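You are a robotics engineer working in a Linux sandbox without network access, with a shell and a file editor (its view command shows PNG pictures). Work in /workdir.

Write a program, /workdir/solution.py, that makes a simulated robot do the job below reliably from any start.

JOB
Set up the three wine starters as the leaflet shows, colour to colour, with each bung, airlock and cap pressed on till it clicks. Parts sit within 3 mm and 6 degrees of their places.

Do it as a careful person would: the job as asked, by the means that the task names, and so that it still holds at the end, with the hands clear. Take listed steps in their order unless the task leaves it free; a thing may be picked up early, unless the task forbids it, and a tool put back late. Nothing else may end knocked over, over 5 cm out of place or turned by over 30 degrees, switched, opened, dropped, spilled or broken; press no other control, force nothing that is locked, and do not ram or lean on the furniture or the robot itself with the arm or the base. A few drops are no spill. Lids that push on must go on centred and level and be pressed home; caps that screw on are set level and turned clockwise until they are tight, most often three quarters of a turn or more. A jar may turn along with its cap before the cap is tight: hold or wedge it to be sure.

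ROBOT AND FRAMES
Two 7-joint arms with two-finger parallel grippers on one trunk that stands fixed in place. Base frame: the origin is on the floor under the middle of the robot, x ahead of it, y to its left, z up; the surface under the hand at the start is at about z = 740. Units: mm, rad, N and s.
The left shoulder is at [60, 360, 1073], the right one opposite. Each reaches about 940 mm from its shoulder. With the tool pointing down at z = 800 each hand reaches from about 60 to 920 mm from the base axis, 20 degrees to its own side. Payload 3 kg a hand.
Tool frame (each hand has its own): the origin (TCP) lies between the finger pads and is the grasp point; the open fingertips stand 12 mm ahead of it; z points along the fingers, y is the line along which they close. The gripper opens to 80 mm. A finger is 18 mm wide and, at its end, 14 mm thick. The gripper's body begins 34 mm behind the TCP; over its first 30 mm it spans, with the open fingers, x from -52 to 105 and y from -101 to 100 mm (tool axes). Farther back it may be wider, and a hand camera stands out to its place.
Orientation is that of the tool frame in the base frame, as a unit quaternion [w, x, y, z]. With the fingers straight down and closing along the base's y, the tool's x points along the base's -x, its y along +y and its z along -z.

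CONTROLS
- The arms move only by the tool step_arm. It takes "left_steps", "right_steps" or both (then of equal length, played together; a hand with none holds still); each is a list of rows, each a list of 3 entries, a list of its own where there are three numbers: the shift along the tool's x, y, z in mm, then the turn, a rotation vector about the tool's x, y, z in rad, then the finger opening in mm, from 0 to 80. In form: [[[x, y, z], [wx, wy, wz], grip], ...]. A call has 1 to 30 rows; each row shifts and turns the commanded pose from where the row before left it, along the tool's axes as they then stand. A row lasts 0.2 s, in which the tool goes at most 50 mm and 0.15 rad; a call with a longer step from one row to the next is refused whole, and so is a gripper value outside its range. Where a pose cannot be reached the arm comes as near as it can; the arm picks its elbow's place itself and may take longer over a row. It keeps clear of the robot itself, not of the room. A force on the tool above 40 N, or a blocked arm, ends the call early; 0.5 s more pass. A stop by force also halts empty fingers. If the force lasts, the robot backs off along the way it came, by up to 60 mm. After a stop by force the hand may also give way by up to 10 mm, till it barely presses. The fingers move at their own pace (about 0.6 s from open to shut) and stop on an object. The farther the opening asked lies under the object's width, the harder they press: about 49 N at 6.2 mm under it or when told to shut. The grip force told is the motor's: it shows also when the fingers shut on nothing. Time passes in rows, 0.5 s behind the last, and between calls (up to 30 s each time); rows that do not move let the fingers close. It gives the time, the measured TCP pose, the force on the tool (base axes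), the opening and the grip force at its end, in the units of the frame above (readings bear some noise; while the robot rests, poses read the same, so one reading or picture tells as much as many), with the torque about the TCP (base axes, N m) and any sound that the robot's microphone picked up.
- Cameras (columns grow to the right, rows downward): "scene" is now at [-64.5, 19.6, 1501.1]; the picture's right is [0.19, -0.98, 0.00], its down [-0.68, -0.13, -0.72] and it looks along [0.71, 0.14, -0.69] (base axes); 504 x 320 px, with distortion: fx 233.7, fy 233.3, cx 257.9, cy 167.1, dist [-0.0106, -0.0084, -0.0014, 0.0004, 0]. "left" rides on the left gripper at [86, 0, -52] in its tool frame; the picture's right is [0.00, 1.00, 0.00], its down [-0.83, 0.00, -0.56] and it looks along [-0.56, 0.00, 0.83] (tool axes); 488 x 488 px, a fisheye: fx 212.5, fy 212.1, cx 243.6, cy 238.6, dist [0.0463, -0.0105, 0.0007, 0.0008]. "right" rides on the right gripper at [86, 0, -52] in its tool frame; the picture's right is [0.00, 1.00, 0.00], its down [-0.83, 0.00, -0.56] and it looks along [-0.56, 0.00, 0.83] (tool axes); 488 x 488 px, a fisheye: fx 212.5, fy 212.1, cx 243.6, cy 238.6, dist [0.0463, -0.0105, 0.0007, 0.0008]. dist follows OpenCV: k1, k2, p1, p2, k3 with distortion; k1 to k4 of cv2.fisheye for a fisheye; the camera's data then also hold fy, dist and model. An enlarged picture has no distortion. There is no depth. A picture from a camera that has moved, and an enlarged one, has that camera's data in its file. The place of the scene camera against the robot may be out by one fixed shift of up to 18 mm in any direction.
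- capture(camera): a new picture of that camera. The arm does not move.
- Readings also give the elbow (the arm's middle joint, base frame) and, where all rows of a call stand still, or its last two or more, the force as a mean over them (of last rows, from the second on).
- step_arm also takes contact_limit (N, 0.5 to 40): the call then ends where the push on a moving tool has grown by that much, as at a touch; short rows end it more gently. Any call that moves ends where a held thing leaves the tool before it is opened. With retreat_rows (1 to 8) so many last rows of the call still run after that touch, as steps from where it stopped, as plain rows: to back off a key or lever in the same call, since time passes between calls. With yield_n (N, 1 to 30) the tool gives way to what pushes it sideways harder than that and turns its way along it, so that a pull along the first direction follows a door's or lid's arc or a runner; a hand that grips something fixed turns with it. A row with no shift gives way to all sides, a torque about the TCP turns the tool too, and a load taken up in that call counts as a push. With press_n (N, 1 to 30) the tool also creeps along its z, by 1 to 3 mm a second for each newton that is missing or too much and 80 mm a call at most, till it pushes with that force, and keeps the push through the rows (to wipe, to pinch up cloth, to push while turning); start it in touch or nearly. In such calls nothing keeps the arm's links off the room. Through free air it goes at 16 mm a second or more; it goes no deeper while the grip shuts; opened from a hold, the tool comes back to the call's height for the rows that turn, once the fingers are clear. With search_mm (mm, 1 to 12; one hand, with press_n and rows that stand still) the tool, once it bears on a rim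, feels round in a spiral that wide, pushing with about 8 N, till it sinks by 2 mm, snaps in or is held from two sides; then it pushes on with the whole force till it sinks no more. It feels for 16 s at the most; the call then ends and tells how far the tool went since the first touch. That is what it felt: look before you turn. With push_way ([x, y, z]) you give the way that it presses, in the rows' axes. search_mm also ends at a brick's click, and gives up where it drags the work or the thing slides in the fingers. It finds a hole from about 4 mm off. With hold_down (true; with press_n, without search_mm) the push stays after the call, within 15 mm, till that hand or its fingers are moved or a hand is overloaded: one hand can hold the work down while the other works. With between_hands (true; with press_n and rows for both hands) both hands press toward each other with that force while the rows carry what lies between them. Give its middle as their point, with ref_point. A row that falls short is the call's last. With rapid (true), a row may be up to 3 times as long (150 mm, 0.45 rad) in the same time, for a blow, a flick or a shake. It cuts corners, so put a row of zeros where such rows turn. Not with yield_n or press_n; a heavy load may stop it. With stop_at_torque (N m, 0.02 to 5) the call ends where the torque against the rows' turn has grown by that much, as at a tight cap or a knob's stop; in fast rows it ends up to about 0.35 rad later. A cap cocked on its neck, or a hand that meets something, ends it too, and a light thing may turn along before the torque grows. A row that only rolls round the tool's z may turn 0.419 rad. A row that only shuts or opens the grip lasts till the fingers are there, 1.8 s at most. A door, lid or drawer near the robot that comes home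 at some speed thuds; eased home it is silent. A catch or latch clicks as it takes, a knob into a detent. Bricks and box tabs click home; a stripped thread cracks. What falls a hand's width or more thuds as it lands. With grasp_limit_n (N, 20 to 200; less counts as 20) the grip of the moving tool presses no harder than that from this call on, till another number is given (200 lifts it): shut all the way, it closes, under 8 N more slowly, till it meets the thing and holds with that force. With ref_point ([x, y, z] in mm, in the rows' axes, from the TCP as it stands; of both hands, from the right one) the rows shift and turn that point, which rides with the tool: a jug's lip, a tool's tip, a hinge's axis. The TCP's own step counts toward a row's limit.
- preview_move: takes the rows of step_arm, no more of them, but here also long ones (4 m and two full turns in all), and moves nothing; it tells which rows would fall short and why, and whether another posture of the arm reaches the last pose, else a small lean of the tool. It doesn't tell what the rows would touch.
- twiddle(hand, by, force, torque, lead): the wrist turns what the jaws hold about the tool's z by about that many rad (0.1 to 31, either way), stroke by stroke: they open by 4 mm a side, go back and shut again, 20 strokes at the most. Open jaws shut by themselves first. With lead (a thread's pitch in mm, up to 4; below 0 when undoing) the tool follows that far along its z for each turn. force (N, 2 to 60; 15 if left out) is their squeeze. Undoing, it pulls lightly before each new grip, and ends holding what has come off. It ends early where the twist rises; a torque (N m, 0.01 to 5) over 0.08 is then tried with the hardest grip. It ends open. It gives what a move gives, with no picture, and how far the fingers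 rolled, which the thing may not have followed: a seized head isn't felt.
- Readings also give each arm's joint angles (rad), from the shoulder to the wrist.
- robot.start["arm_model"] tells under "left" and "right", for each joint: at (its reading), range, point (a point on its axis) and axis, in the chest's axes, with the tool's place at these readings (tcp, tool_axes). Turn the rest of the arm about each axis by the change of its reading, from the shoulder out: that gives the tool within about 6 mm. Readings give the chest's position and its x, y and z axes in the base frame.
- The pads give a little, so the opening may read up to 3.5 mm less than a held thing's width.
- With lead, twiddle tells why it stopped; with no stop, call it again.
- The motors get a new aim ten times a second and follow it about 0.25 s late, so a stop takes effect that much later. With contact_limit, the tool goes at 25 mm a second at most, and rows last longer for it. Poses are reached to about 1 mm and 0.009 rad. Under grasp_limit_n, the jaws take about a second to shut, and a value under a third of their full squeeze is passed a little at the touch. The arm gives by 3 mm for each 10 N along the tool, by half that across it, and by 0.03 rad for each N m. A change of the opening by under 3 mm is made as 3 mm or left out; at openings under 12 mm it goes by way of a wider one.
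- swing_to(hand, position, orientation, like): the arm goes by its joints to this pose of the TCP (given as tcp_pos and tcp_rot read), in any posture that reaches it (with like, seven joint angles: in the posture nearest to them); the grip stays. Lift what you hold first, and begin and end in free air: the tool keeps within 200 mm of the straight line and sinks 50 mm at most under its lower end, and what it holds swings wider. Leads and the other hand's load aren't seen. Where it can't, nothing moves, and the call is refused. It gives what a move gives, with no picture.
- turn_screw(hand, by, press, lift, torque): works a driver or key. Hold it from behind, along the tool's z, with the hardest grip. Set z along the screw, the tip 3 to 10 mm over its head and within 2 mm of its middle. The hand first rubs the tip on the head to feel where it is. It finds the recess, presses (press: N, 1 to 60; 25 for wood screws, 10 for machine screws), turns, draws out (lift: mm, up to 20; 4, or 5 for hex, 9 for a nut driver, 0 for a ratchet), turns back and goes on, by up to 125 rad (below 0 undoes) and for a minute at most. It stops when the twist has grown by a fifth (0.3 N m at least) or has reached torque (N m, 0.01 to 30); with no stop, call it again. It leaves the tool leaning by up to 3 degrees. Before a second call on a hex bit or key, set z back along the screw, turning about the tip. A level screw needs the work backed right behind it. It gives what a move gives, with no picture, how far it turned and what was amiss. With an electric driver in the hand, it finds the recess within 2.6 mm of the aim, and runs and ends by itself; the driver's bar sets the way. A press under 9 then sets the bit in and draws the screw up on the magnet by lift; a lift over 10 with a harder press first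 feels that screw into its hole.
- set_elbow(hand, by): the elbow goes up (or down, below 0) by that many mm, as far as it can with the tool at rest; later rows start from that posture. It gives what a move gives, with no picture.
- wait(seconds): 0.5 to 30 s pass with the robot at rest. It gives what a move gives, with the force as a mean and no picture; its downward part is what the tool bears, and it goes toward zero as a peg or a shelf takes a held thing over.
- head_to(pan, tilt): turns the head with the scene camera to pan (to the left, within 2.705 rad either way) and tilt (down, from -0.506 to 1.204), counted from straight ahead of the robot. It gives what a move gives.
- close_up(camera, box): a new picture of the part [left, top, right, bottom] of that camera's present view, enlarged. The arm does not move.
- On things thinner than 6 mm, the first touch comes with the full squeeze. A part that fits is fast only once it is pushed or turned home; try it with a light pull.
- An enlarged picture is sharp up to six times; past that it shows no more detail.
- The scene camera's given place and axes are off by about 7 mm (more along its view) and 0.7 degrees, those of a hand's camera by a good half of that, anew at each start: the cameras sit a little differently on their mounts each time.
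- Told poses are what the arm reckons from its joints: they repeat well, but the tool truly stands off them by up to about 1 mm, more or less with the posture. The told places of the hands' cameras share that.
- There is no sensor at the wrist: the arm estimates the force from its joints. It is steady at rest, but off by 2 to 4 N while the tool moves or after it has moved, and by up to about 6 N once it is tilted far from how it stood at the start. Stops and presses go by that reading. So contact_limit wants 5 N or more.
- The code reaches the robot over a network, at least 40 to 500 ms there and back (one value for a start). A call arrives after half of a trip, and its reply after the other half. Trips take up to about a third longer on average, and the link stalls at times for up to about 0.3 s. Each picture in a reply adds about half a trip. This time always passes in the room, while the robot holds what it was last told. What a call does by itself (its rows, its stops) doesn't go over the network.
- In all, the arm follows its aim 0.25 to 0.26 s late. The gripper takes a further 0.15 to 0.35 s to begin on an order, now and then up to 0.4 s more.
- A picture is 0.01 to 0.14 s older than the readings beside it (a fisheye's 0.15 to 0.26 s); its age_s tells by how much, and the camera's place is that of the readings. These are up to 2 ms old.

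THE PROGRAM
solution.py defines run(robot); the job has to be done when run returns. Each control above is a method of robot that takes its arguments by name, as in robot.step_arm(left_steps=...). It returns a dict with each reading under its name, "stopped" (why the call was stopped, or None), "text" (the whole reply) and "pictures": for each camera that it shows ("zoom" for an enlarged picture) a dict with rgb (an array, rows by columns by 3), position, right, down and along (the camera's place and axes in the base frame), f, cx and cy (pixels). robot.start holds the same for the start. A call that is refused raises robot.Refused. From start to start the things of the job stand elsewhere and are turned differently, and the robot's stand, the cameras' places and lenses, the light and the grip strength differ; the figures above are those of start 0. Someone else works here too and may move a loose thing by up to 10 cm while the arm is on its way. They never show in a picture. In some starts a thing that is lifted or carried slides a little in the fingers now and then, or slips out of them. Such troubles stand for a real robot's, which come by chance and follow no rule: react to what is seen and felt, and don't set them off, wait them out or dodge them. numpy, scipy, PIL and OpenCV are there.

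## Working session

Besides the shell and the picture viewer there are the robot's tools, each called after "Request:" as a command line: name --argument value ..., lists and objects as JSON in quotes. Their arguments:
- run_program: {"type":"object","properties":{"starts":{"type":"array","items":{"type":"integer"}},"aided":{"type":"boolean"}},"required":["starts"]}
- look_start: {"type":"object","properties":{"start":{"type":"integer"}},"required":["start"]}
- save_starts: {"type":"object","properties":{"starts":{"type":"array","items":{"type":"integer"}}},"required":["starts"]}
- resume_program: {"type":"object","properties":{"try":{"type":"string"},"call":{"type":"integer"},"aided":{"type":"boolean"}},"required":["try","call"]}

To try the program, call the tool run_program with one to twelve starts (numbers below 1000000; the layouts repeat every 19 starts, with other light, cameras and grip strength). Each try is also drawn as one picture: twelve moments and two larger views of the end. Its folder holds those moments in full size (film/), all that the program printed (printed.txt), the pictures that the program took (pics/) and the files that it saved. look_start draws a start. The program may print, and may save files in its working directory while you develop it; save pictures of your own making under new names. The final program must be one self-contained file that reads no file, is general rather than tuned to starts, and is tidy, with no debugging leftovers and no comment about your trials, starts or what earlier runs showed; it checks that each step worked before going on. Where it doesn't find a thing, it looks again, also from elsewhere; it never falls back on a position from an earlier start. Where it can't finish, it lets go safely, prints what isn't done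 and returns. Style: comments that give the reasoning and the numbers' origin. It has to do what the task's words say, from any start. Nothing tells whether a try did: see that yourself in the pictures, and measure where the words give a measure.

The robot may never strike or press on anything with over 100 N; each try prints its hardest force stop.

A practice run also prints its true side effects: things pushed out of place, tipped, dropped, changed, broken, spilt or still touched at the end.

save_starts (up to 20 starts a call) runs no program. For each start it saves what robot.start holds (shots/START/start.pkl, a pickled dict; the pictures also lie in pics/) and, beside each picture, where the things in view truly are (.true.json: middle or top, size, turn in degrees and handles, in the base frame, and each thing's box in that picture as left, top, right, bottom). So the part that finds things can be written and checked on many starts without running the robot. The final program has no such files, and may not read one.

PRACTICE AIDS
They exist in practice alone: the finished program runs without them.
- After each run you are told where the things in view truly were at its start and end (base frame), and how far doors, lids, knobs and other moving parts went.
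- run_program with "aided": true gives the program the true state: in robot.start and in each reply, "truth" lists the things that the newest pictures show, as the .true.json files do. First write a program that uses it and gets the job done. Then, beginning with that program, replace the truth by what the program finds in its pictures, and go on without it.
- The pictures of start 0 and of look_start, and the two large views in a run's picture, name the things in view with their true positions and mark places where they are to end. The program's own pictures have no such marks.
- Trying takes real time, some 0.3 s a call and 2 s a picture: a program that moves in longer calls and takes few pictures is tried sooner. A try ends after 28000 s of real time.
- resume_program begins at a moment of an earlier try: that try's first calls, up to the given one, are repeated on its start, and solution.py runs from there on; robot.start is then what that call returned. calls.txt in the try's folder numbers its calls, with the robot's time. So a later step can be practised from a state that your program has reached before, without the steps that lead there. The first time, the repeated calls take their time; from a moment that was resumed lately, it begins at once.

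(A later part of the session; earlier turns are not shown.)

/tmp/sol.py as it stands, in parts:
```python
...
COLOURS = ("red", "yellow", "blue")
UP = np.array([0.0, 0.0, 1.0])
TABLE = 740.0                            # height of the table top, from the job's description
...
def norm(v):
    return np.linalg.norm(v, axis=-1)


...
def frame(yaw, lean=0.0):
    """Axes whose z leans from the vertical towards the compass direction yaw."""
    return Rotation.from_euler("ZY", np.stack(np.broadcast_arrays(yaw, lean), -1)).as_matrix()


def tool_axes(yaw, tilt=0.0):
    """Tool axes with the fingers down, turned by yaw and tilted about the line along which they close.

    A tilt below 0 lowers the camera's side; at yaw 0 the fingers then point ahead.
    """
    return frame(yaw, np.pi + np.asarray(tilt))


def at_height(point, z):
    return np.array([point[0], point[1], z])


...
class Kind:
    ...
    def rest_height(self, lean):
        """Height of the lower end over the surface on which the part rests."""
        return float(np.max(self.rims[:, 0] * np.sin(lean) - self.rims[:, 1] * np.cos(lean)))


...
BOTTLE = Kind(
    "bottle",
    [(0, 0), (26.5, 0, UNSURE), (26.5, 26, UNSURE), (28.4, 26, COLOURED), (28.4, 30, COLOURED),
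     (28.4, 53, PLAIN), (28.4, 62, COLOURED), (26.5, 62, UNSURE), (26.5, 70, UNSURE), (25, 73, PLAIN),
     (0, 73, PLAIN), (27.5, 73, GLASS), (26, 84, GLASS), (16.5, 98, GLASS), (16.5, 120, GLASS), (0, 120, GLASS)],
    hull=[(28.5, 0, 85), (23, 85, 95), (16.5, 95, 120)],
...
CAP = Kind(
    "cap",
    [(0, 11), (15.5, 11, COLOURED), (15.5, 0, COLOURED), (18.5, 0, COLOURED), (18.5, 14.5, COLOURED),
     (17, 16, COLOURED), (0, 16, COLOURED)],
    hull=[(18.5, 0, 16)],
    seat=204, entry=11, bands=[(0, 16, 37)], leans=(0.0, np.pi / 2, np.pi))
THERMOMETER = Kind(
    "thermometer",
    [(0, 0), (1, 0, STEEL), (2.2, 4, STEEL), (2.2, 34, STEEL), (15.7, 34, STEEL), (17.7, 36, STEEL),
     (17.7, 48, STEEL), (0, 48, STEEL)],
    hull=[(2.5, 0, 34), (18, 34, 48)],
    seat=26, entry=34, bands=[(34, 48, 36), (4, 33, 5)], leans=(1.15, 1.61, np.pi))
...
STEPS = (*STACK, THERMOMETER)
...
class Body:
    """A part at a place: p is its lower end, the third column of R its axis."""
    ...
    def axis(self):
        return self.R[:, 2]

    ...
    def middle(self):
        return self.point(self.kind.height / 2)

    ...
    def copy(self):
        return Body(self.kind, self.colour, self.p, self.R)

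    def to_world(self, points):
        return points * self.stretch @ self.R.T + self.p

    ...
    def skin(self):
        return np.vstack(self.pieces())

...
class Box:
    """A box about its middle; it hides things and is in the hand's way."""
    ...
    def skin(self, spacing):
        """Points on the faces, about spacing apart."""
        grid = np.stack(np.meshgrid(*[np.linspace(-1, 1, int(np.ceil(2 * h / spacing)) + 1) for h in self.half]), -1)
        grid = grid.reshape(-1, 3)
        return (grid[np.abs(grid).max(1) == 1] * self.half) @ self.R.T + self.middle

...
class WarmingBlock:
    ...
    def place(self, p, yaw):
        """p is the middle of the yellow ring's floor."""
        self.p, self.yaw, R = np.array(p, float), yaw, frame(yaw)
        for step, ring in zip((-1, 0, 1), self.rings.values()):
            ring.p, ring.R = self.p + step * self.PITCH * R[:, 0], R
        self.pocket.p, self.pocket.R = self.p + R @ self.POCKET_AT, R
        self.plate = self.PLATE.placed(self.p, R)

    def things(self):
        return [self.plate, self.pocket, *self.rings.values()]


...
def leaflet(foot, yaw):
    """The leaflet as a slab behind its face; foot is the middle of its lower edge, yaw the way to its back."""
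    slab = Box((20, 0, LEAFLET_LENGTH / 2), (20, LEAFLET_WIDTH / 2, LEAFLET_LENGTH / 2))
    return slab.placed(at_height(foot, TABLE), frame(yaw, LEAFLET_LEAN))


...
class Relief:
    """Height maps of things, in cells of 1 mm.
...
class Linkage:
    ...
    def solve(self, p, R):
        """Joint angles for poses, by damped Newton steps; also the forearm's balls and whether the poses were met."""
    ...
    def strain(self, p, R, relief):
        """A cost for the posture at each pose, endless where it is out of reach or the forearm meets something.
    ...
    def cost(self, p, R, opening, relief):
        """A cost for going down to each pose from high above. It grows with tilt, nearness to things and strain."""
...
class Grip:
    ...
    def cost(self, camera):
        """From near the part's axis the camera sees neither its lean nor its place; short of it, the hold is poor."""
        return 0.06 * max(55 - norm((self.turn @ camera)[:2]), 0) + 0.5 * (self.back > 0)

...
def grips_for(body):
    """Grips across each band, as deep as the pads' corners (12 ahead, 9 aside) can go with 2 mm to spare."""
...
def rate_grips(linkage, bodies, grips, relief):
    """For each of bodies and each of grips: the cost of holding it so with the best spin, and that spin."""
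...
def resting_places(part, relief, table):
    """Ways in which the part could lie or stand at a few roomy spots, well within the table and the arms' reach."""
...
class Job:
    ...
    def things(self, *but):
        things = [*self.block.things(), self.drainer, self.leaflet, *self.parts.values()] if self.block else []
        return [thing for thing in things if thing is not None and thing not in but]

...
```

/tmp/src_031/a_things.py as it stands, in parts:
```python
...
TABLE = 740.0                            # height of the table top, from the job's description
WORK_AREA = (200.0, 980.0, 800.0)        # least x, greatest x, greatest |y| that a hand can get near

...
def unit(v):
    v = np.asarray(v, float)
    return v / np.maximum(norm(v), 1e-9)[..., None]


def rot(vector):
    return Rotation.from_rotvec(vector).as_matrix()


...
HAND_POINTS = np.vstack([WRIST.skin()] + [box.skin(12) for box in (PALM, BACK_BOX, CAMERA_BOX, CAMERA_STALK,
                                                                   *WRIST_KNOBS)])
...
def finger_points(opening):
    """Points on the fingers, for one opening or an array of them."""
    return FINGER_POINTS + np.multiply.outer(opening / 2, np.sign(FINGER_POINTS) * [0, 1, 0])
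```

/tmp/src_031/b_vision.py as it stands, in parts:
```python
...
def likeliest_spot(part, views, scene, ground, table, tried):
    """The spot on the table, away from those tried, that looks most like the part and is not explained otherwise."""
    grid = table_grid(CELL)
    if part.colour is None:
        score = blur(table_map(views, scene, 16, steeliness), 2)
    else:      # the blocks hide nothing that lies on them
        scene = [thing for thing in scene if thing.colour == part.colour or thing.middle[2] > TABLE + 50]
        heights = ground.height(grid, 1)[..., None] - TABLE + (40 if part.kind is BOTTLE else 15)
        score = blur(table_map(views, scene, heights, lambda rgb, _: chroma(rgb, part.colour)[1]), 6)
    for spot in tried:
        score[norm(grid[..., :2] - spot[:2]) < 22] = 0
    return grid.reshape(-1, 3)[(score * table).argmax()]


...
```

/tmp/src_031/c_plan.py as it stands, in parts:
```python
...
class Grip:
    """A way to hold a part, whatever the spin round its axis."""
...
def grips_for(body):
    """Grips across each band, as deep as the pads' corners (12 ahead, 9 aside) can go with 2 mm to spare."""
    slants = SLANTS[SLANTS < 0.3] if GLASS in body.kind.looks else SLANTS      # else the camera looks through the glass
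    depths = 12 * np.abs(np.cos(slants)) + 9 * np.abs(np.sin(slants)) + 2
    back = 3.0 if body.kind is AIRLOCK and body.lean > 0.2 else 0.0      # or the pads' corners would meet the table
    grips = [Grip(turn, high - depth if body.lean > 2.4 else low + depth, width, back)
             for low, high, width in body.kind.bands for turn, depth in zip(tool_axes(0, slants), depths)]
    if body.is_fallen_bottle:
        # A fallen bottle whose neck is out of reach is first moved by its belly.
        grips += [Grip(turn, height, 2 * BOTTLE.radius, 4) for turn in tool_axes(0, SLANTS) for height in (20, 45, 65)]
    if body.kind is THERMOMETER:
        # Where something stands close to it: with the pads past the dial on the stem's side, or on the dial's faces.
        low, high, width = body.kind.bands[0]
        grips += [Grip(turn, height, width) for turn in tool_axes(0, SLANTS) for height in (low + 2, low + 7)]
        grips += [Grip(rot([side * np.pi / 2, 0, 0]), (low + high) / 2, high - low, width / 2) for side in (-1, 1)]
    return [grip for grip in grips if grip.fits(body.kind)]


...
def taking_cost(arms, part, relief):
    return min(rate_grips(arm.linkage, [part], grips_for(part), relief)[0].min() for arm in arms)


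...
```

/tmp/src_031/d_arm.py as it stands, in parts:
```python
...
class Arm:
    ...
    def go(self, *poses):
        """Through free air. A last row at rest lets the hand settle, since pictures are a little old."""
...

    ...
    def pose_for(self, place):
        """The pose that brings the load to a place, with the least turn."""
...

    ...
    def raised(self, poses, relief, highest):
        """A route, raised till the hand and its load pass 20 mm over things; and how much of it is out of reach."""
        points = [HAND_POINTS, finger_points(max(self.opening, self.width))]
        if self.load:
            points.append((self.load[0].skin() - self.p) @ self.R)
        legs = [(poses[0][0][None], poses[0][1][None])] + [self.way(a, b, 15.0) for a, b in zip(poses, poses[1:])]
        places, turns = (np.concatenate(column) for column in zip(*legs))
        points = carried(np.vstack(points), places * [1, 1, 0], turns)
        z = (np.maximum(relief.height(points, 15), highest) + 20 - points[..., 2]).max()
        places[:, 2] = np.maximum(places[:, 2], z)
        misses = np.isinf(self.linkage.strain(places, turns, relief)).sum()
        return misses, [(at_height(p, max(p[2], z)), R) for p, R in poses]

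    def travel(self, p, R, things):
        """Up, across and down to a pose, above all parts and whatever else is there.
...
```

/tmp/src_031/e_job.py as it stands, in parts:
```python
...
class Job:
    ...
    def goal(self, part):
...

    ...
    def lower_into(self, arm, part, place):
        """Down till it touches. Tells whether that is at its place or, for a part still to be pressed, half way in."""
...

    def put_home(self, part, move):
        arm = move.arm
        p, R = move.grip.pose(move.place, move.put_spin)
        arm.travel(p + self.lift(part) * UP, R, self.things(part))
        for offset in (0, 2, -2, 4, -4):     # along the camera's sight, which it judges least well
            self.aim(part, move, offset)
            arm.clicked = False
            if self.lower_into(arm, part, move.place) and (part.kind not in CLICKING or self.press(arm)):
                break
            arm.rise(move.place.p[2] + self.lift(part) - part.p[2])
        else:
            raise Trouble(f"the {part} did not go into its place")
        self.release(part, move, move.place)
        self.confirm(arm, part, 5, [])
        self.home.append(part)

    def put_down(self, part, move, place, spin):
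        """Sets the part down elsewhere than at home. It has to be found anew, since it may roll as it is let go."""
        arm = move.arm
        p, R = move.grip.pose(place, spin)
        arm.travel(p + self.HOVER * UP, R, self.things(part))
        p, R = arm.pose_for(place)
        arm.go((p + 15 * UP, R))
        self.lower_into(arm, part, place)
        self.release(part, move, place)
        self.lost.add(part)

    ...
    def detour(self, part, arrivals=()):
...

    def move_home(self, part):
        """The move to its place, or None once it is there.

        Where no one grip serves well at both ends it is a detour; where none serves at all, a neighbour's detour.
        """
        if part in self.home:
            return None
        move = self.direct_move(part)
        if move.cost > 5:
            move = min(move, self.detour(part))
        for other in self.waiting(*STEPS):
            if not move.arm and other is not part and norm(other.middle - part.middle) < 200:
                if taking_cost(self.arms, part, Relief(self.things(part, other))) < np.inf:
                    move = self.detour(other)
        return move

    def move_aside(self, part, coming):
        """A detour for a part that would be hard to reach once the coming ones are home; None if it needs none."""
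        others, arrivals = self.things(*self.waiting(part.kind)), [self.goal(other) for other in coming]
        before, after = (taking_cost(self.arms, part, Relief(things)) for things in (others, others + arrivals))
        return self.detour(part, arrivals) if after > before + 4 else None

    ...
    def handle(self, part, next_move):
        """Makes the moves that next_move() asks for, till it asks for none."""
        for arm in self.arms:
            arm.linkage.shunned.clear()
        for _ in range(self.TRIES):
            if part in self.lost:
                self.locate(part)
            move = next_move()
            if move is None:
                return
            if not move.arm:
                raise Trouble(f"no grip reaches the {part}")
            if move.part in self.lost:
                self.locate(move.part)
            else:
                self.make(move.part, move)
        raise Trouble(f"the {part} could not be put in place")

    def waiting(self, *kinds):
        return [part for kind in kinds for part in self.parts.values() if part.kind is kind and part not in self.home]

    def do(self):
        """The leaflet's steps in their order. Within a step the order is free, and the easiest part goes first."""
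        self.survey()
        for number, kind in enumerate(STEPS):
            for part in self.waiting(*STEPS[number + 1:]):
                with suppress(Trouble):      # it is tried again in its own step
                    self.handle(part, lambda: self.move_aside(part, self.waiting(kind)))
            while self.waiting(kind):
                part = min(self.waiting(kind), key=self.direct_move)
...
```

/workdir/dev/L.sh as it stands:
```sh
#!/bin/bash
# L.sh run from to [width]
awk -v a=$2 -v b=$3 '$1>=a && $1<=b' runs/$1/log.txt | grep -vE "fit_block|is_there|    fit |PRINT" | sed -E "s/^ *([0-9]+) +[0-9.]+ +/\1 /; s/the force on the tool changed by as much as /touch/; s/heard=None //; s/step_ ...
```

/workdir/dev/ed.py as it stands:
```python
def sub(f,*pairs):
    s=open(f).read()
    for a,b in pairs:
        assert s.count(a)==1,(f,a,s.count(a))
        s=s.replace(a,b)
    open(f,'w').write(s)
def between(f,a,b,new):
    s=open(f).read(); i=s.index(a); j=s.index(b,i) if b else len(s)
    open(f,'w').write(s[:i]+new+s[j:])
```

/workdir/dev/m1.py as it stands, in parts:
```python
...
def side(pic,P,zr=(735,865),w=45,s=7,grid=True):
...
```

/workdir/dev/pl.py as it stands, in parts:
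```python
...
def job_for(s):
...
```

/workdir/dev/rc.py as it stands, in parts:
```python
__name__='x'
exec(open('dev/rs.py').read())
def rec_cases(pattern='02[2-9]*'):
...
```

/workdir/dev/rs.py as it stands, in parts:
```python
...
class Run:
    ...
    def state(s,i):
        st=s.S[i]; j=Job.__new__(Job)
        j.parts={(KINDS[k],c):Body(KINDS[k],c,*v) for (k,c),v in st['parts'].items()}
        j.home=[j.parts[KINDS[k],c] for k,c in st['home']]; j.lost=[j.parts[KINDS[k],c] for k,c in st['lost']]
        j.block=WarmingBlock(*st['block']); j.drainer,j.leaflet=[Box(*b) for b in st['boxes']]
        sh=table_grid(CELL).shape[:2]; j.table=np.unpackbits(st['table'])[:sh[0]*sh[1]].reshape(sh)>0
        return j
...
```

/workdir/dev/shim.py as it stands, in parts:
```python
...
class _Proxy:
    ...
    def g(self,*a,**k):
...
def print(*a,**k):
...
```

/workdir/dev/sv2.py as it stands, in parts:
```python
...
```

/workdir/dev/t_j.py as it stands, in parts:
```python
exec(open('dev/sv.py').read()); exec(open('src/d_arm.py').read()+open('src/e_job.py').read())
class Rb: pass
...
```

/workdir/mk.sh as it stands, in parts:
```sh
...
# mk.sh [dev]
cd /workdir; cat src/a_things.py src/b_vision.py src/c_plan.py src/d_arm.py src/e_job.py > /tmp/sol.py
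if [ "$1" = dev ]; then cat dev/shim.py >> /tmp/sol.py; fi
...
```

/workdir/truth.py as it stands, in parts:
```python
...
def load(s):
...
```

```bash
cd /workdir; cat > /tmp/p4.py <<'E'
__name__='x'
exec(open('dev/pl.py').read())
for run,lay,col in (('031_start41',3,'blue'),('031_start44',6,'yellow'),('031_start43',5,'yellow')):
    r=Run(run); i=next(i for i,s in enumerate(r.S) if s.get('tag',s.get('what'))=='failed'); j=r.state(i); j.arms=job_for(lay)[0].arms
    p=j.parts[BOTTLE,col]; print(run,p.p.round(),np.degrees(p.yaw).round(),p.lean,[(str(b),b.p.round()[:2]) for b in j.parts.values() if b is not p and norm(b.middle-p.middle)<220], j.block.p)
    grips=grips_for(p)
    for name,rel in (('now',Relief(j.things(p))),('bare',Relief([]))):
      for a in j.arms:
        c,sp=rate_grips(a.linkage,[p],grips,rel); print(name,a.side,[(round(np.degrees(np.arctan2(-g.turn[0,2],-g.turn[2,2]))),round(g.height),round(float(x),1)) for g,x in zip(grips,c[0]) if np.isfinite(x)][:14])
print(j.arms[0].linkage.range)
E
sed -n '/def _snap/,/^def /p' dev/shim.py | head; python3 /tmp/p4.py
```

```text
def _snap(job,what):
    _S.append(dict(_state(job),what=what)); _pk.dump(_S,open('states.pkl','wb'))
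def _a_survey(job,r,dt):
031_start41 [405. 376. 768.] 172.0 1.573082399573619 [('red cap', array([535., 476.]))] [480.56  77.1  764.  ]
now left []
now right []
bare left []
bare right []
031_start44 [433. 330. 770.] -169.0 1.600847552350272 [('red cap', array([453., 222.])), ('blue cap', array([564., 220.]))] [575.13  74.35 764.  ]
now left []
now right []
bare left []
bare right []
031_start43 [725. 422. 740.] -0.0 0.0 [('red cap', array([648., 431.])), ('yellow cap', array([571., 470.])), ('blue cap', array([670., 288.])), ('blue bottle', array([551., 368.]))] [480.44 131.53 764.  ]
now left [(-55, 115, 1.4), (-50, 116, 1.1), (-45, 116, 0.9), (-40, 116, 0.7), (-35, 116, 0.6), (-30, 116, 0.4), (-25, 116, 0.3), (-20, 115, 0.2), (-15, 115, 0.1), (-10, 114, 0.0), (-5, 114, 0.0), (0, 113, 0.0), (5, 114, 0.0), (10, 114, 0.0)]
now right []
bare left [(-55, 115, 1.4), (-50, 116, 1.1), (-45, 116, 0.9), (-40, 116, 0.7), (-35, 116, 0.6), (-30, 116, 0.4), (-25, 116, 0.3), (-20, 115, 0.2), (-15, 115, 0.1), (-10, 114, 0.0), (-5, 114, 0.0), (0, 113, 0.0), (5, 114, 0.0), (10, 114, 0.0)]
bare right []
[[-2.86  2.86]
 [-1.73  1.73]
 [-2.86  2.86]
 [ 0.1   3.04]
 [-2.86  2.86]
 [-0.58  3.12]
 [-3.65  2.08]]
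```

```bash
cd /workdir; cat > /tmp/p4.py <<'E'
__name__='x'
exec(open('dev/pl.py').read())
j=job_for(3)[0]; L=j.arms[0].linkage; rel=Relief([])
for x in (220,260,300,360):
  for z in (772,1035):
    for yaw in (0,np.pi):
        p=np.array([[x,380.,z]]); R=tool_axes(np.array([yaw]))
        q,f,met=L.solve(p,R); print(x,z,round(yaw,1),q[0].round(2),met,L.strain(p,R,rel),f[0,:5,0].min().round(), L.cost(p,R,np.array([67.]),rel))
p=Body(BOTTLE,'red',(405,376,768.4),frame(np.radians(172),np.pi/2))
for g in grips_for(p): print((round(np.degrees(np.arctan2(-g.turn[0,2],-g.turn[2,2]))),round(g.height)),end=' ')
E
python3 /tmp/p4.py
```

```text
220 772 0 [-0.12  0.21  0.    3.33 -0.   -0.4  -0.12] [ True] [inf] 133.0 [inf]
220 772 3.1 [-0.12  0.21  0.    3.33 -0.   -0.4  -3.27] [ True] [inf] 133.0 [inf]
220 1035 0 [-0.12 -1.53  0.    3.12 -0.    1.55 -0.12] [ True] [inf] -1.0 [inf]
220 1035 3.1 [-0.12 -1.53  0.    3.12 -0.    1.55 -3.27] [ True] [inf] -1.0 [inf]
260 772 0 [-0.1   0.16  0.    3.24 -0.   -0.26 -0.1 ] [ True] [inf] 172.0 [inf]
260 772 3.1 [-0.1   0.16  0.    3.24 -0.   -0.26 -3.24] [ True] [inf] 172.0 [inf]
260 1035 0 [-0.1  -1.28  0.    3.06 -0.    1.36 -0.1 ] [ True] [inf] 41.0 [inf]
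260 1035 3.1 [-0.1  -1.28  0.    3.06 -0.    1.36 -3.24] [ True] [inf] 41.0 [inf]
300 772 0 [-0.08  0.16  0.    3.14 -0.   -0.16 -0.08] [ True] [inf] 212.0 [inf]
300 772 3.1 [-0.08  0.16  0.    3.14 -0.   -0.16 -3.22] [ True] [inf] 212.0 [inf]
300 1035 0 [-0.08 -1.06  0.    2.99 -0.    1.21 -0.08] [ True] [inf] 85.0 [inf]
300 1035 3.1 [-0.08 -1.06  0.    2.99 -0.    1.21 -3.22] [ True] [inf] 85.0 [inf]
360 772 0 [-0.07  0.2   0.    2.98 -0.   -0.04 -0.07] [ True] [inf] 272.0 [inf]
360 772 3.1 [-0.07  0.2   0.    2.98 -0.   -0.04 -3.21] [ True] [inf] 272.0 [inf]
360 1035 0 [-0.07 -0.78  0.    2.85 -0.    1.07 -0.07] [ True] [0.32] 153.0 [0.64]
360 1035 3.1 [-0.07 -0.78  0.    2.85 -0.    1.07 -3.21] [ True] [0.32] 153.0 [0.64]
(-80, 112) (-75, 113) (-70, 114) (-65, 114) (-60, 115) (-55, 115) (-50, 116) (-45, 116) (-40, 116) (-35, 116) (-30, 116) (-25, 116) (-20, 115) (-15, 115) (-10, 114) (-5, 114) (0, 113) (5, 114) (10, 114) (15, 115) (-180, 20) (-175, 20) (-170, 20) (-165, 20) (-160, 20) (-90, 20) (-90, 45) (-90, 65) (90, 20) (90, 45) (90, 65) (160, 20) (165, 20) (170, 20) (175, 20) 
```

```bash
cd /workdir; python3 - <<'E'
import glob,re
for f in sorted(glob.glob('runs/0[23]*/log.txt')):
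    L=open(f).read().split('\n')
    for i,l in enumerate(L):
        m=re.search(r'plan (\w+) bottle +\S+ (\w+) slant (-?\d+) h (11\S+) ',l)
        if m:
            nxt=L[i+1:i+30]
            k=next((n for n,x in enumerate(nxt) if ' taken ' in x or ' plan ' in x),None)
            if k is not None and re.search(r'taken .*lean (8|9)\d\.',nxt[k]):
                fit=next((x for x in nxt[k:] if 'fit ' in x and 'bottle' in x or 'lowered' in x or 'TROUBLE' in x or 'DROPPED' in x),'')
                print(f.split('/')[1],m.group(1),m.group(3),nxt[k].split(' w ')[-1],re.sub(r'\s+',' ',fit)[:95])
E
cat > /tmp/p5.py <<'E'
__name__='x'
exec(open('dev/pl.py').read())
for s in range(19):
    j=job_for(s)[0]; print(s,[tuple(int(v) for v in j.parts[BOTTLE,c].p[:2]) for c in COLOURS],end='; ')
E
python3 /tmp/p5.py
```

```text
022_start4 yellow -90 32.6  112 218.5 fit yellow bottle [ 0.82 122. ] moved [-0.3 4.3 -0.6] 5.6
022_start4 yellow -95 32.9  130 251.9 fit yellow bottle [ 0.59 114. ] moved [-0. 4.2 -0.9] 4.3
022_start4 yellow -90 32.6  151 287.6 fit yellow bottle [ 0.82 120. ] moved [-0.3 3.7 -0.3] 5.9
022_start4 yellow -95 32.6  172 324.0 fit yellow bottle [ 0.46 114. ] moved [ 0.1 1.7 -0.4] 1.9
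022_start4 yellow -45 32.9  199 375.7 fit yellow bottle [ 0.69 98. ] moved [-11. -7.2 -2.7] 9.8
023_start4 red -80 32.6  87 282.0 lowered True [709.3 249.8 767.5] lean 90.3 err [-0.7 -0.2 -0.5] tilt 90 age 0 over -0
023_start4 red -45 32.9  112 329.4 fit red bottle [ 0.62 103. ] moved [-8.9 -6.1 -2.6] 8.0
024_start4 blue -50 31.8  33 498.8 fit blue bottle [ 0.7 115. ] moved [-1.6 -1.4 3. ] 0.3
025_start42 red -80 31.9  71 148.8 lowered True [680. 249.8 768.4] lean 90.8 err [-0. -1.2 0.4] tilt 90 age 0 over 0.8
025_start42 red -45 31.7  92 193.5 fit red bottle [ 0.74 113. ] moved [-0.1 -1.8 -2.1] 0.2
025_start45 blue -75 32.0  81 169.1 lowered True [440.4 250.6 769.4] lean 90.4 err [-0.6 -0.4 1.4] tilt 90 age 0 over 1.5
025_start45 blue -45 32.5  105 225.1 fit blue bottle [ 0.63 105. ] moved [-5.3 -2.9 2.1] 3.0
025_start45 blue -45 32.5  136 305.8 fit blue bottle [ 0.66 112. ] moved [-1.9 1.8 3.1] 0.5
025_start49 red -50 31.7  131 256.6 fit red bottle [ 0.77 112. ] moved [ 0.6 -2.3 2. ] 0.3
025_start51 yellow -40 31.8  144 328.0 fit yellow bottle [ 0.75 109. ] moved [-1.6 1.8 -0.2] 0.9
025_start55 red -55 32.5  86 214.7 fit red bottle [ 0.84 112. ] moved [-5.1 2.9 0.7] 4.1
025_start55 yellow -40 31.9  153 371.0 fit yellow bottle [ 0.72 100. ] moved [-5.4 2.2 -0.4] 4.2
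025_start56 blue -50 32.2  119 249.2 fit blue bottle [ 0.64 107. ] moved [-7.3 -4.1 -0.7] 5.9
025_start56 blue -50 32.0  147 316.6 fit blue bottle [ 0.65 105. ] moved [-2.5 -6.4 -1. ] 4.4
030_start47 blue -50 32.0  137 292.9 fit blue bottle [ 0.63 104. ] moved [-6.2 2.4 -1.2] 4.5
030_start47 yellow -55 32.6  187 394.9 fit yellow bottle [ 0.74 113. ] moved [-5.8 9.2 -1.4] 8.3
031_start43 red -50 32.8  121 280.4 fit red bottle [1.10e-01 1.13e+02] moved [ 2. -0.9 -2.5] 1.0
031_start44 red -55 32.2  106 232.0 fit red bottle [ 0.79 116. ] moved [-5.7 -1.9 -1.5] 4.0
031_start50 red -40 32.1  185 413.1 fit red bottle [ 0.12 99. ] moved [-1.4 -1.2 2.3] 0.7
031_start50 red -35 31.9  222 509.8 fit red bottle [ 0.68 94. ] moved [-5.9 1.1 1. ] 3.8
0 [(839, 176), (625, 453), (736, 85)]; 1 [(774, 186), (565, 384), (645, 210)]; 2 [(638, 320), (429, 497), (352, 357)]; 3 [(707, 68), (554, 588), (448, 369)]; 4 [(690, 176), (571, 642), (498, 514)]; 5 [(629, 117), (727, 423), (553, 368)]; 6 [(482, 475), (463, 332), (786, 304)]; 7 [(629, 315), (694, 505), (485, 220)]; 8 [(531, 430), (706, 582), (463, 510)]; 9 [(714, 374), (405, 330), (710, 245)]; 10 [(585, 330), (311, 296), (414, 59)]; 11 [(602, 345), (786, 488), (524, 225)]; 12 [(453, 227), (565, 402), (802, 345)]; 13 [(628, 200), (564, 416), (679, 328)]; 14 [(668, 231), (528, 512), (766, 185)]; 15 [(675, 144), (599, 418), (720, 290)]; 16 [(825, 98), (779, 269), (627, 326)]; 17 [(451, 231), (722, 423), (711, 167)]; 18 [(537, 317), (442, 459), (665, 412)]; 
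```

```bash
cd /workdir; cp -r src /tmp/src_031b; python3 - <<'E'
exec(open('dev/ed.py').read())
sub('src/c_plan.py',("""        grips += [Grip(turn, height, 2 * BOTTLE.radius, 4) for turn in tool_axes(0, SLANTS) for height in (20, 45, 65)]
""","""        # Near the belly's ends the hand has room to tilt.
        grips += [Grip(turn, height, 2 * BOTTLE.radius, 4)
                  for turn in tool_axes(0, SLANTS) for height in (12, 28, 45, 60, 75)]
"""))
between('src/e_job.py','        for other in self.waiting(*STEPS):\n            if not move.arm','    def move_aside','''        if not move.arm:
            clearing = Box(at_height(part.middle, TABLE), (100, 100, 1))
            move = min((self.detour(other, [clearing]) for other in self.in_the_way(part)), default=move)
        return move

    def in_the_way(self, part):
        """As few waiting parts as have to go, if their going lets a grip reach the part."""
        def is_free(without):
            return taking_cost(self.arms, part, Relief(self.things(part, *without))) < np.inf

        near = [other for other in self.waiting(*STEPS) if other is not part and norm(other.middle - part.middle) < 250]
        if not is_free(near):
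            return []
        for other in sorted(near, key=lambda other: -norm(other.middle - part.middle)):
            if is_free(set(near) - {other}):
                near.remove(other)
        return near

''')
E
sed -n '/def move_home/,/def move_aside/p' src/e_job.py
cat > dev/cov.py <<'E'
import sys; A=sys.argv[1:]; __name__='x'
exec(open('dev/pl.py').read())
def fall_cases(s,n=3):
    j,T=job_for(s); rng=np.random.default_rng(s); t=T['dial thermometer']; p=j.parts[THERMOMETER,None]
    p.R=frame(np.radians(t['yaw'])+np.pi/2,np.radians(t['tilt'])); p.p=np.array(t['centre'])-24*p.axis; p.p[2]=740+THERMOMETER.rest_height(p.lean)
    while j.waiting(BOTTLE):
        b=min(j.waiting(BOTTLE),key=j.direct_move); o=b.p.copy(); rel=Relief(j.things(b)); k=0
        for _ in range(40):
            a=rng.uniform(-np.pi,np.pi); d=rng.uniform(70,130); y=a+rng.normal(0,.35)
            b.R=frame(y,np.pi/2); b.p=o+d*np.array([np.cos(a),np.sin(a),0])+28.4*UP-60*b.axis
            pts=np.vstack([b.to_world(np.array([(0,v,h) for v in (-27,0,27) for h in (0,20,40,60,85)]+[(0,0,120),(0,0,100)],float))])
            if (rel.height(pts,1)>TABLE).any(): continue
            yield j,b; k+=1
            if k==n: break
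        b.p,b.R=j.goal(b).p,np.eye(3); j.home.append(b)
def trial(j,b):
    save={q:(q.p.copy(),q.R) for q in j.parts.values()}; home=list(j.home); j.row=[]
    d=f'{b.colour[0]} {b.middle[:2].round()} y{np.degrees(b.yaw):.0f}'; out=[]
    for _ in range(7):
        m=j.move_home(b)
        if m is None: break
        if not m.arm: out.append('NONE'); break
        out.append(f'{"" if m.part is b else m.part.kind.name}{m.arm.side[0]}{m.cost:.1f}')
        if norm(m.place.p-j.goal(m.part).p)<1: j.home.append(m.part)
        m.part.p,m.part.R=m.place.p.copy(),m.place.R
    else: out.append('LOOP')
    for q,(p,R) in save.items(): q.p,q.R=p,R
    j.home[:]=home
    return d+' '+'>'.join(out)
if A and A[0].isdigit():
  for s in map(int,A):
    for j,b in fall_cases(s): print(s,trial(j,b),flush=True)
E
(OMP_NUM_THREADS=1 python3 dev/cov.py 0 2 4 6 8 10 12 14 16 18 > /tmp/cov0.txt 2>&1 &) ; (OMP_NUM_THREADS=1 python3 dev/cov.py 1 3 5 7 9 11 13 15 17 > /tmp/cov1.txt 2>&1 &); sleep 400; cat /tmp/cov?.txt | wc -l; grep -hE "NONE|LOOP|Error" /tmp/cov?.txt
```

```text
    def move_home(self, part):
        """The move to its place, or None once it is there.

        Where no one grip serves well at both ends it is a detour; where none serves at all, a neighbour's detour.
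        """
        if part in self.home:
            return None
        move = self.direct_move(part)
        if move.cost > 5:
            move = min(move, self.detour(part))
        if not move.arm:
            clearing = Box(at_height(part.middle, TABLE), (100, 100, 1))
            move = min((self.detour(other, [clearing]) for other in self.in_the_way(part)), default=move)
        return move

    def in_the_way(self, part):
        """As few waiting parts as have to go, if their going lets a grip reach the part."""
        def is_free(without):
            return taking_cost(self.arms, part, Relief(self.things(part, *without))) < np.inf

        near = [other for other in self.waiting(*STEPS) if other is not part and norm(other.middle - part.middle) < 250]
        if not is_free(near):
            return []
        for other in sorted(near, key=lambda other: -norm(other.middle - part.middle)):
            if is_free(set(near) - {other}):
                near.remove(other)
        return near

    def move_aside(self, part, coming):
171
0 r [831.  54.] y-81 NONE
16 r [892. 162.] y56 NONE
1 r [787. 107.] y-76 NONE
17 b [788.  72.] y-93 NONE
```

```bash
cd /workdir; dev/L.sh 031_start44 170 200 190 | head -12; echo; dev/L.sh 031_start43 172 186 190 | head -8;  echo; dev/L.sh 031_start43 289 310 150 | head -6
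```

```text
170 put [492.9  85.5 883.5] lean 0.0 err [-0.1  0.5 -0.5] tilt 0 age 0
170 plan blue bung  6.18 left slant 45 h 30.8 w 36 spins [230.  30.] to [659.  62. 870.] 0.0 cpu 3.0
179 [lim=6.0] stop=touch F=[-1.9, 1.7, -2.0] z=799.5 w=45.5
180 take TROUBLE the fingers met something on their way to the blue bung
189 recognise at [ 639. -124.  780.] 2 (0.72, [ 637.6 -123.8  779.5] lean 0.0 err [-0.4  0.2  0.5] tilt 0 age 0)
199 recognise at [ 638. -124.  780.] 4 (0.78, [ 636.8 -123.5  779.5] lean 0.0 err [-1.2  0.5  0.5] tilt 0 age 0)
199 located blue bung [ 636.8 -123.5  779.5] lean 0.0 err [-1.2  0.5  0.5] tilt 0 age 0 cpu 18
199 plan blue bung  inf cpu 4.4
199 plan red airlock  0.3 right slant 0 h 60.0 w 30 spins [60.  0.] to [493.  86. 877.] 0.0 cpu 0.4

172 put [489.  213.7 824. ] lean 0.0 err [-1.  -1.3  0. ] tilt 0 age 0
172 plan blue bung  8.84 right slant 45 h 30.8 w 36 spins [140. 150.] to [489. 214. 870.] 0.0 cpu 2.8
180 [lim=6.0] stop=touch F=[-0.9, -0.2, -0.1] z=799.5 w=46.0
181 [lim=6.0] stop=touch F=[-0.9, -0.2, -0.9] z=799.2 w=46.0
181 take TROUBLE the fingers met something on their way to the blue bung

289 DROPPED blue cap {name: blue airlock cap, centre: [714.0, 320.0, 748.0], size: [37.0, 36.0, 16.0], yaw: 69.0, tilt: 180, foot_top_z: [740.0, 756.0
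298 recognise at [718. 331. 740.] 2 (0.7, [713.3 319.4 748. ] lean 180.0 err [-0.7 -0.6  0. ] tilt 180 age 0)
307 recognise at [713. 319. 740.] 4 (0.85, [713.  319.4 748. ] lean 180.0 err [-1.  -0.6  0. ] tilt 180 age 0)
307 located blue cap [713.  319.4 748. ] lean 180.0 err [-1.  -0.6  0. ] tilt 180 age 0 cpu 8
307 plan blue cap  inf cpu 2.5
307 plan thermometer  9.32 right slant 140 h 16.0 w 5 spins [180. 180.] to [ 650. -260.  760.] 1.61 cpu 2.1
```

```bash
cd /workdir; grep -hE "^[0-9]+ " /tmp/cov?.txt | awk '{print gsub(/>/,">")}' | sort | uniq -c; grep -hE "cap|bottle|bung|airl|therm" /tmp/cov?.txt | head -12; cat > /tmp/p4.py <<'E'
import sys; sys.argv=['x']
exec(open('dev/cov.py').read())
r=Run('031_start43'); i=next(i for i,s in enumerate(r.S) if s['what']=='failed' and s['n']>300); j=r.state(i); j.arms=job_for(5)[0].arms; j.lost=set()
p=j.parts[CAP,'blue']; print(j.leaflet.middle, taking_cost(j.arms,p,Relief(j.things(p))),[str(o) for o in j.in_the_way(p)]); print(trial(j,p))
m=j.detour(p); print(m.cost, len(resting_places(p,Relief(j.things(p)),j.table)))
for s,x in ((0,831),(16,892),(1,787),(17,788)):
  for j,b in fall_cases(s):
    if abs(b.middle[0]-x)<1:
        print(s,b.middle.round(),'all',taking_cost(j.arms,b,Relief(j.things(b))),'fixed only',taking_cost(j.arms,b,Relief(j.things(b,*j.parts.values()))),'no leaflet',taking_cost(j.arms,b,Relief(j.things(b,j.leaflet))),'bare',taking_cost(j.arms,b,Relief([])), 'to leaflet',np.round(((b.middle-j.leaflet.middle)@j.leaflet.R)[:2]))
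j=job_for(10)[0]; b=j.parts[BOTTLE,'yellow']
for y in (180,150,210,90):
    b.R=frame(np.radians(y),np.pi/2); b.p=np.array([210,301,768.4])-60*b.axis; print(trial(j,b))
E
python3 /tmp/p4.py; grep DROPPED runs/031_start48/log.txt | cut -c1-200
```

```text
     72 0
     97 1
      2 2
14 r [771. 281.] y9 bottlel2.1>l4.5>l2.2
1 r [730. 270.] y125 bottlel2.1>l4.6>l2.2
[861.07  71.48 863.34] 0.4028083791780144 []
b [713. 319.] y-0 NONE
inf 125
0 [831.  54. 768.] all inf fixed only inf no leaflet 0.6782927878832502 bare 0.6782927878832502 to leaflet [-83. -46.]
16 [892. 162. 768.] all inf fixed only inf no leaflet inf bare inf to leaflet [-27. 355.]
1 [787. 107. 768.] all inf fixed only inf no leaflet 0.0 bare 0.0 to leaflet [-64.   7.]
17 [788.  72. 768.] all inf fixed only inf no leaflet 6.661338147750941e-16 bare 6.661338147750941e-16 to leaflet [-66.  40.]
y [210. 301.] y180 l6.3>l2.3
y [210. 301.] y150 l6.3>l2.3
y [210. 301.] y-150 l7.7>l2.2
y [210. 301.] y90 l8.4>l2.2
 100  203.7 DROPPED yellow bottle {'name': 'elderflower starter bottle', 'centre': [210.0, 301.0, 768.0], 'size': [56.0, 56.0, 120.0], 'yaw': 88.0, 'tilt': 90, 'foot_top_z': [736.0, 800.0], 'n': 100}
 263  502.8 DROPPED red cap {'name': 'red airlock cap', 'centre': [585.0, 233.0, 748.0], 'size': [37.0, 36.0, 16.0], 'yaw': 72.0, 'tilt': 0, 'foot_top_z': [740.0, 756.0], 'n': 263}
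```

```bash
cd /workdir; cat > dev/cov2.py <<'E'
import sys; B=sys.argv[1:]; sys.argv=['x']
exec(open('dev/cov.py').read())
def cases2(s):
    j,T=job_for(s); rng=np.random.default_rng(s); t=T['dial thermometer']; p=j.parts[THERMOMETER,None]
    p.R=frame(np.radians(t['yaw'])+np.pi/2,np.radians(t['tilt'])); p.p=np.array(t['centre'])-24*p.axis; p.p[2]=740+THERMOMETER.rest_height(p.lean)
    for kind in STEPS:
      while j.waiting(kind):
        b=min(j.waiting(kind),key=j.direct_move); o=b.p.copy(); rel=Relief(j.things(b))
        for _ in range(60*(kind is not BOTTLE)):
            lean=rng.choice([l for l in kind.leans if l>0]); a=rng.uniform(-np.pi,np.pi); d=rng.uniform(0,40 if kind in(CAP,THERMOMETER) else 140)
            b.R=frame(rng.uniform(-np.pi,np.pi),lean); b.p=at_height(o,740)+d*np.array([np.cos(a),np.sin(a),0]); b.p[:2]-=kind.bulk*b.axis[:2]
            h=rel.height(b.skin(),1); 
            if np.ptp(h)>0 or h[0]>785: continue
            b.p[2]=h[0]+kind.rest_height(lean)
            yield j,b; break
        b.p,b.R=j.goal(b).p,np.eye(3); j.home.append(b)
if B and B[0].isdigit():
  for s in map(int,B):
    for j,b in cases2(s):
        c=b.colour; b.colour=c; d=(b.kind.name,round(b.lean,1),round(b.middle[2]))
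        print(s,*d,trial(j,b),flush=True)
E
sed -i "s/d=f'{b.colour\[0\]} /d=f'{str(b)[0]} /" dev/cov.py
(OMP_NUM_THREADS=1 python3 dev/cov2.py 0 2 4 6 8 10 12 14 16 18 > /tmp/cov0.txt 2>&1 &) ; (OMP_NUM_THREADS=1 python3 dev/cov2.py 1 3 5 7 9 11 13 15 17 > /tmp/cov1.txt 2>&1 &); sleep 560; cat /tmp/cov?.txt | wc -l; grep -hE "NONE|LOOP|Error" /tmp/cov?.txt
```

```text
190
2 bung 1.1 755 y [695.  -3.] y-112 NONE
2 bung 3.1 754 r [711. -72.] y66 NONE
2 bung 1.6 798 b [ 631. -132.] y-55 NONE
6 airlock 1.6 755 y [ 667. -265.] y-24 NONE
6 airlock 1.6 755 b [746. -77.] y-65 NONE
8 bung 1.6 758 r [520. -95.] y-93 NONE
8 cap 1.6 758 b [678. 390.] y-17 NONE
10 bung 1.6 758 b [ 648. -418.] y6 NONE
10 airlock 1.6 755 b [ 737. -235.] y-82 NONE
10 cap 3.1 748 y [716. 149.] y-111 NONE
12 bung 3.1 754 y [535. -75.] y134 NONE
12 airlock 1.6 755 y [ 603. -326.] y149 NONE
14 bung 1.1 755 r [ 760. -218.] y130 NONE
14 bung 1.6 758 y [598. -36.] y-13 NONE
14 bung 1.1 795 b [671. -74.] y117 NONE
14 airlock 1.6 755 y [801.   9.] y124 NONE
14 airlock 1.6 755 r [ 624. -125.] y106 NONE
16 bung 1.6 798 y [ 511. -236.] y-55 NONE
16 bung 1.6 798 r [ 559. -330.] y135 NONE
18 bung 3.1 794 r [ 447. -244.] y-67 NONE
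18 airlock 1.6 755 b [ 404. -171.] y-133 NONE
18 cap 3.1 748 y [720.  42.] y72 NONE
1 bung 1.1 795 y [ 562. -254.] y91 NONE
1 bung 1.1 795 r [ 560. -354.] y-35 NONE
1 airlock 1.6 755 y [ 521. -474.] y6 NONE
3 bung 1.1 755 y [ 335. -171.] y-8 NONE
3 bung 1.1 795 b [ 418. -161.] y-39 NONE
3 airlock 1.6 755 y [ 552. -105.] y-75 NONE
3 airlock 1.6 755 r [ 329. -142.] y-73 NONE
5 airlock 1.6 755 r [ 565. -187.] y-107 NONE
5 airlock 1.6 755 b [ 554. -237.] y-66 NONE
7 airlock 1.6 755 b [515. -36.] y176 NONE
9 airlock 1.6 755 y [ 565. -328.] y-66 NONE
9 airlock 1.6 755 r [ 699. -228.] y152 NONE
11 airlock 1.6 755 y [ 645. -305.] y-95 NONE
11 airlock 1.6 755 r [550. -76.] y-134 NONE
11 airlock 1.6 755 b [ 591. -129.] y145 NONE
13 airlock 1.6 795 r [ 594. -261.] y18 NONE
13 airlock 1.6 755 b [ 507. -212.] y-65 NONE
15 bung 3.1 794 r [ 473. -349.] y79 NONE
15 bung 1.6 758 b [ 589. -349.] y101 NONE
15 airlock 1.6 755 y [ 380. -368.] y-40 NONE
15 airlock 1.6 755 r [ 565. -361.] y-91 NONE
17 airlock 1.6 755 r [ 667. -159.] y-80 NONE
```

```bash
cd /workdir; for f in runs/0*/log.txt; do awk -v r=$(basename $(dirname $f)) '/ plan /{p=$4" "$5} /stop=.*held thing left/{printf "%s:%s:%s  ", r,$1,p}' $f; done; echo; ls runs/0*/log.txt | wc -l; for f in runs/0*/log.txt; do grep -c " taken " $f; done | sort -n | tr '\n' ' '
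```

```text
019_start16:63:0.0 left  019_start8:84:0.06 left  025_start44:374:thermometer 1.09  025_start47:86:yellow bottle  030_start47:156:yellow bottle  031_start39:375:red cap  031_start40:438:thermometer 1.1  031_start41:57:red bottle  031_start50:56:yellow bottle  
62
0 0 0 0 0 0 0 0 0 0 0 0 0 0 0 0 0 0 0 0 2 2 3 3 3 3 3 5 9 9 9 9 10 11 11 11 11 12 12 12 13 14 14 14 15 15 15 15 15 17 17 17 18 18 18 19 19 19 20 21 25 30 
```

```bash
cd /workdir; cat > /tmp/p6.py <<'E'
import sys; S=sys.argv[1:]; sys.argv=['x']
exec(open('dev/cov2.py').read())
bad=[l for f in('/tmp/cov0.txt','/tmp/cov1.txt') for l in open(f) if 'NONE' in l]
for s in map(int,S):
    for j,b in cases2(s):
        if any(l.startswith(f'{s} {b.kind.name} ') and str(b.middle[:2].round()) in l for l in bad):
            w=[o for o in j.waiting(*STEPS) if o is not b]; bl=j.in_the_way(b)
            print(s,b.kind.name,round(b.lean,1),'take %.1f alone %.1f bare %.1f'%tuple(taking_cost(j.arms,b,Relief(t)) for t in (j.things(b),j.things(b,*w),[j.leaflet])),[(str(o)[0]+o.kind.name[0],round(j.detour(o).cost,1)) for o in bl],flush=True)
E
(OMP_NUM_THREADS=1 python3 /tmp/p6.py 2 6 8 10 12 14 16 18 > /tmp/o0.txt 2>&1 &); OMP_NUM_THREADS=1 python3 /tmp/p6.py 1 3 5 7 9 11 13 15 17 > /tmp/o1.txt 2>&1; sleep 20; cat /tmp/o0.txt /tmp/o1.txt | tr -d "'" | sed 's/np.float64//g' | paste - - | cut -c1-190
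```

```text
2 bung 1.1 take inf alone 1.1 bare 1.1 [(ba, inf)]	2 bung 3.1 take inf alone 1.1 bare 0.0 [(ba, inf)]
2 bung 1.6 take inf alone 0.0 bare 0.0 [(ra, inf)]	6 airlock 1.6 take inf alone inf bare 0.0 []
6 airlock 1.6 take inf alone inf bare 0.3 []	8 bung 1.6 take inf alone inf bare 0.0 []
8 cap 1.6 take inf alone inf bare 0.0 []	10 bung 1.6 take inf alone inf bare 0.0 []
10 airlock 1.6 take inf alone inf bare 0.0 []	10 cap 3.1 take 3.7 alone 3.7 bare 0.0 []
12 bung 3.1 take 4.3 alone 3.9 bare 0.0 []	12 airlock 1.6 take inf alone inf bare 0.0 []
14 bung 1.1 take inf alone inf bare 0.0 []	14 bung 1.6 take inf alone inf bare 0.0 []
14 bung 1.1 take inf alone 0.5 bare 0.0 [(ba, (inf))]	14 airlock 1.6 take inf alone inf bare inf []
14 airlock 1.6 take inf alone inf bare 0.0 []	16 bung 1.6 take inf alone 0.0 bare 0.0 [(ba, inf)]
16 bung 1.6 take inf alone 0.0 bare 0.0 [(ya, inf)]	18 bung 3.1 take inf alone 0.0 bare 0.0 [(ya, (inf))]
18 airlock 1.6 take inf alone inf bare 0.0 []	18 cap 3.1 take inf alone inf bare 0.0 []
1 bung 1.1 take inf alone 0.0 bare 0.0 [(ba, inf)]	1 bung 1.1 take inf alone 0.0 bare 0.0 [(ya, inf)]
1 airlock 1.6 take inf alone inf bare 0.0 []	3 bung 1.1 take inf alone inf bare 0.0 []
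3 bung 1.1 take inf alone 0.0 bare 0.0 [(ra, inf)]	3 airlock 1.6 take inf alone 1.1 bare 0.0 [(ra, inf)]
3 airlock 1.6 take inf alone inf bare 0.0 []	5 airlock 1.6 take inf alone inf bare 0.0 []
5 airlock 1.6 take inf alone 2.0 bare 0.0 [(tt, inf)]	7 airlock 1.6 take inf alone inf bare 0.0 []
9 airlock 1.6 take inf alone inf bare 0.1 []	9 airlock 1.6 take inf alone inf bare 0.0 []
11 airlock 1.6 take inf alone inf bare 0.2 []	11 airlock 1.6 take inf alone 1.6 bare 0.0 [(ba, inf)]
11 airlock 1.6 take inf alone inf bare 0.0 []	13 airlock 1.6 take inf alone 0.0 bare 0.0 [(ba, (inf))]
13 airlock 1.6 take inf alone inf bare 0.0 []	15 bung 3.1 take inf alone 0.1 bare 0.1 [(ya, (inf))]
15 bung 1.6 take inf alone 2.0 bare 0.1 [(ya, (inf))]	15 airlock 1.6 take inf alone inf bare 0.4 []
15 airlock 1.6 take inf alone inf bare 0.2 []	17 airlock 1.6 take inf alone inf bare 0.0 []
```

```bash
cd /workdir; python3 - <<'E'
exec(open('dev/ed.py').read())
sub('src/a_things.py',("WORK_AREA = (200.0, 980.0, 800.0) ","WORK_AREA = (140.0, 980.0, 800.0) "))
sub('src/b_vision.py',("""    else:      # the blocks hide nothing that lies on them
        scene =""","""    else:      # colour is not mistaken for the table's edge, and the blocks hide nothing that lies on them
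        table = cv2.dilate(np.uint8(table), np.ones((31, 31)))
        scene ="""))
sub('src/d_arm.py',("""        points = [HAND_POINTS, finger_points(max(self.opening, self.width))]
        if self.load:
            points.append((self.load[0].skin() - self.p) @ self.R)
""","""        load = (self.load[0].skin() - self.p) @ self.R if self.load else np.zeros((1, 3))
        points = [HAND_POINTS, finger_points(max(self.opening, self.width)), load]
"""),("""        places[:, 2] = np.maximum(places[:, 2], z)
""","""        z = max(z, highest + 20 + norm(load).max())      # the load may swing down in the fingers
        places[:, 2] = np.maximum(places[:, 2], z)
"""))
sub('src/e_job.py',("""        arm.travel(p + self.HOVER * UP, R, self.things(part))
        p, R = arm.pose_for(place)
        arm.go((p + 15 * UP, R))
        self.lower_into(arm, part, place)
""","""        arm.travel(p + (part.kind.height + 15) * UP, R, self.things(part))      # it may have swung down in the fingers
        self.lower_into(arm, part, place)
"""),("""    def put_home(self, part, move):
        arm = move.arm
""","""    def tip_up(self, arm, bottle):
        \"\"\"Raises a fallen bottle's neck while its foot stays on the table. Lifted level, it may swing in the fingers.\"\"\"
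        foot, turns = bottle.p - BOTTLE.radius * UP, rot(np.outer((0.27, 0.53, 0.8), unit(np.cross(bottle.axis, UP))))
        places, axes = foot + turns @ (arm.p - foot), turns @ arm.R
        if np.isfinite(arm.linkage.cost(places, axes, np.full(3, arm.width), Relief(self.things(bottle)))).all():
            arm.go(*zip(places, axes))

    def put_home(self, part, move):
        arm = move.arm
        if part.is_fallen_bottle:
            self.tip_up(arm, part)
"""))
E
awk 'length>120{print FILENAME": "FNR}' src/*.py; cat mkr.py; cat /tmp/x1.py; python3 - <<'E'
exec(open('dev/rs.py').read().replace("j.table=np.unpackbits","j.table=None;0 and np.unpackbits"))
for n in ('031_start48','031_start43','031_start41'):
    print(n,[(i,s['n'],s['what']) for i,s in enumerate(Run(n).S) if s['n']<155])
E
```

```text
src/e_job.py: 269
# mkr.py run what_substring [extra.py]: builds a solution that resumes from a saved state; prints the call number
import sys,pickle,base64,subprocess,zlib
run,what=sys.argv[1:3]
S=pickle.load(open(f'runs/{run}/states.pkl','rb'))
st=S[int(what)] if what.lstrip('-').isdigit() else next(s for s in S if what in s['what'])
subprocess.run(['./mk.sh','dev'])
body=open(sys.argv[3]).read() if len(sys.argv)>3 else ''
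open('solution.py','a').write(f'''
import base64 as _b64, zlib as _zl
_ST=_pk.loads(_zl.decompress(_b64.b64decode({base64.b64encode(zlib.compress(pickle.dumps(st)))!r})))
_init=Job.__init__
def _init2(job,robot):
    start0=_pk.loads(_zl.decompress(_b64.b64decode({base64.b64encode(zlib.compress(pickle.dumps({k:v for k,v in pickle.load(open("shots/0/start.pkl","rb")).items() if k=="arm_model"})))!r})))
    st=robot._r.start; st.setdefault('arm_model',start0['arm_model'])
    st['pictures']=dict(st.get('pictures') or {{}})
    for side in ('left','right'): st['pictures'][side]=robot.capture(camera=side)['pictures'][side]
    _init(job,robot); _restore(job,_ST); _P.__dict__['verbose']=True; _snap(job,'resumed')
Job.__init__=_init2
Job.survey=lambda job:None
'''+body)
print('resume at call',st['n'],st['what'])
def _do(job):
    p=job.parts[CAP,'blue']; job.lost.add(p); job.handle(p,lambda:job.move_home(p))
Job.do=_do
031_start48 [(0, 28, 'survey'), (1, 49, 'located'), (2, 49, 'plan red bottle'), (3, 58, 'taken'), (4, 63, 'aimed'), (5, 68, 'put'), (6, 68, 'plan blue bottle'), (7, 77, 'taken'), (8, 82, 'aimed'), (9, 87, 'put'), (10, 87, 'plan yellow bottle'), (11, 96, 'taken'), (12, 144, 'failed'), (13, 144, 'plan red bung'), (14, 153, 'taken')]
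031_start43 [(0, 26, 'survey'), (1, 49, 'located'), (2, 49, 'plan red bottle'), (3, 58, 'taken'), (4, 79, 'located'), (5, 79, 'plan red bottle'), (6, 84, 'taken'), (7, 90, 'put'), (8, 109, 'located'), (9, 109, 'plan red bottle'), (10, 116, 'taken'), (11, 123, 'failed'), (12, 123, 'plan yellow bottle'), (13, 132, 'taken'), (14, 153, 'located'), (15, 153, 'plan yellow bottle'), (16, 153, 'failed'), (17, 153, 'plan blue bottle')]
031_start41 [(0, 26, 'survey'), (1, 47, 'located'), (2, 47, 'plan red bottle'), (3, 56, 'taken'), (4, 79, 'located'), (5, 79, 'plan red bottle'), (6, 88, 'taken'), (7, 93, 'aimed'), (8, 98, 'put'), (9, 98, 'plan yellow bottle'), (10, 110, 'taken'), (11, 115, 'aimed'), (12, 120, 'put'), (13, 120, 'plan blue bottle'), (14, 129, 'taken'), (15, 150, 'located'), (16, 150, 'plan blue bottle'), (17, 150, 'failed'), (18, 150, 'plan red bung')]
```

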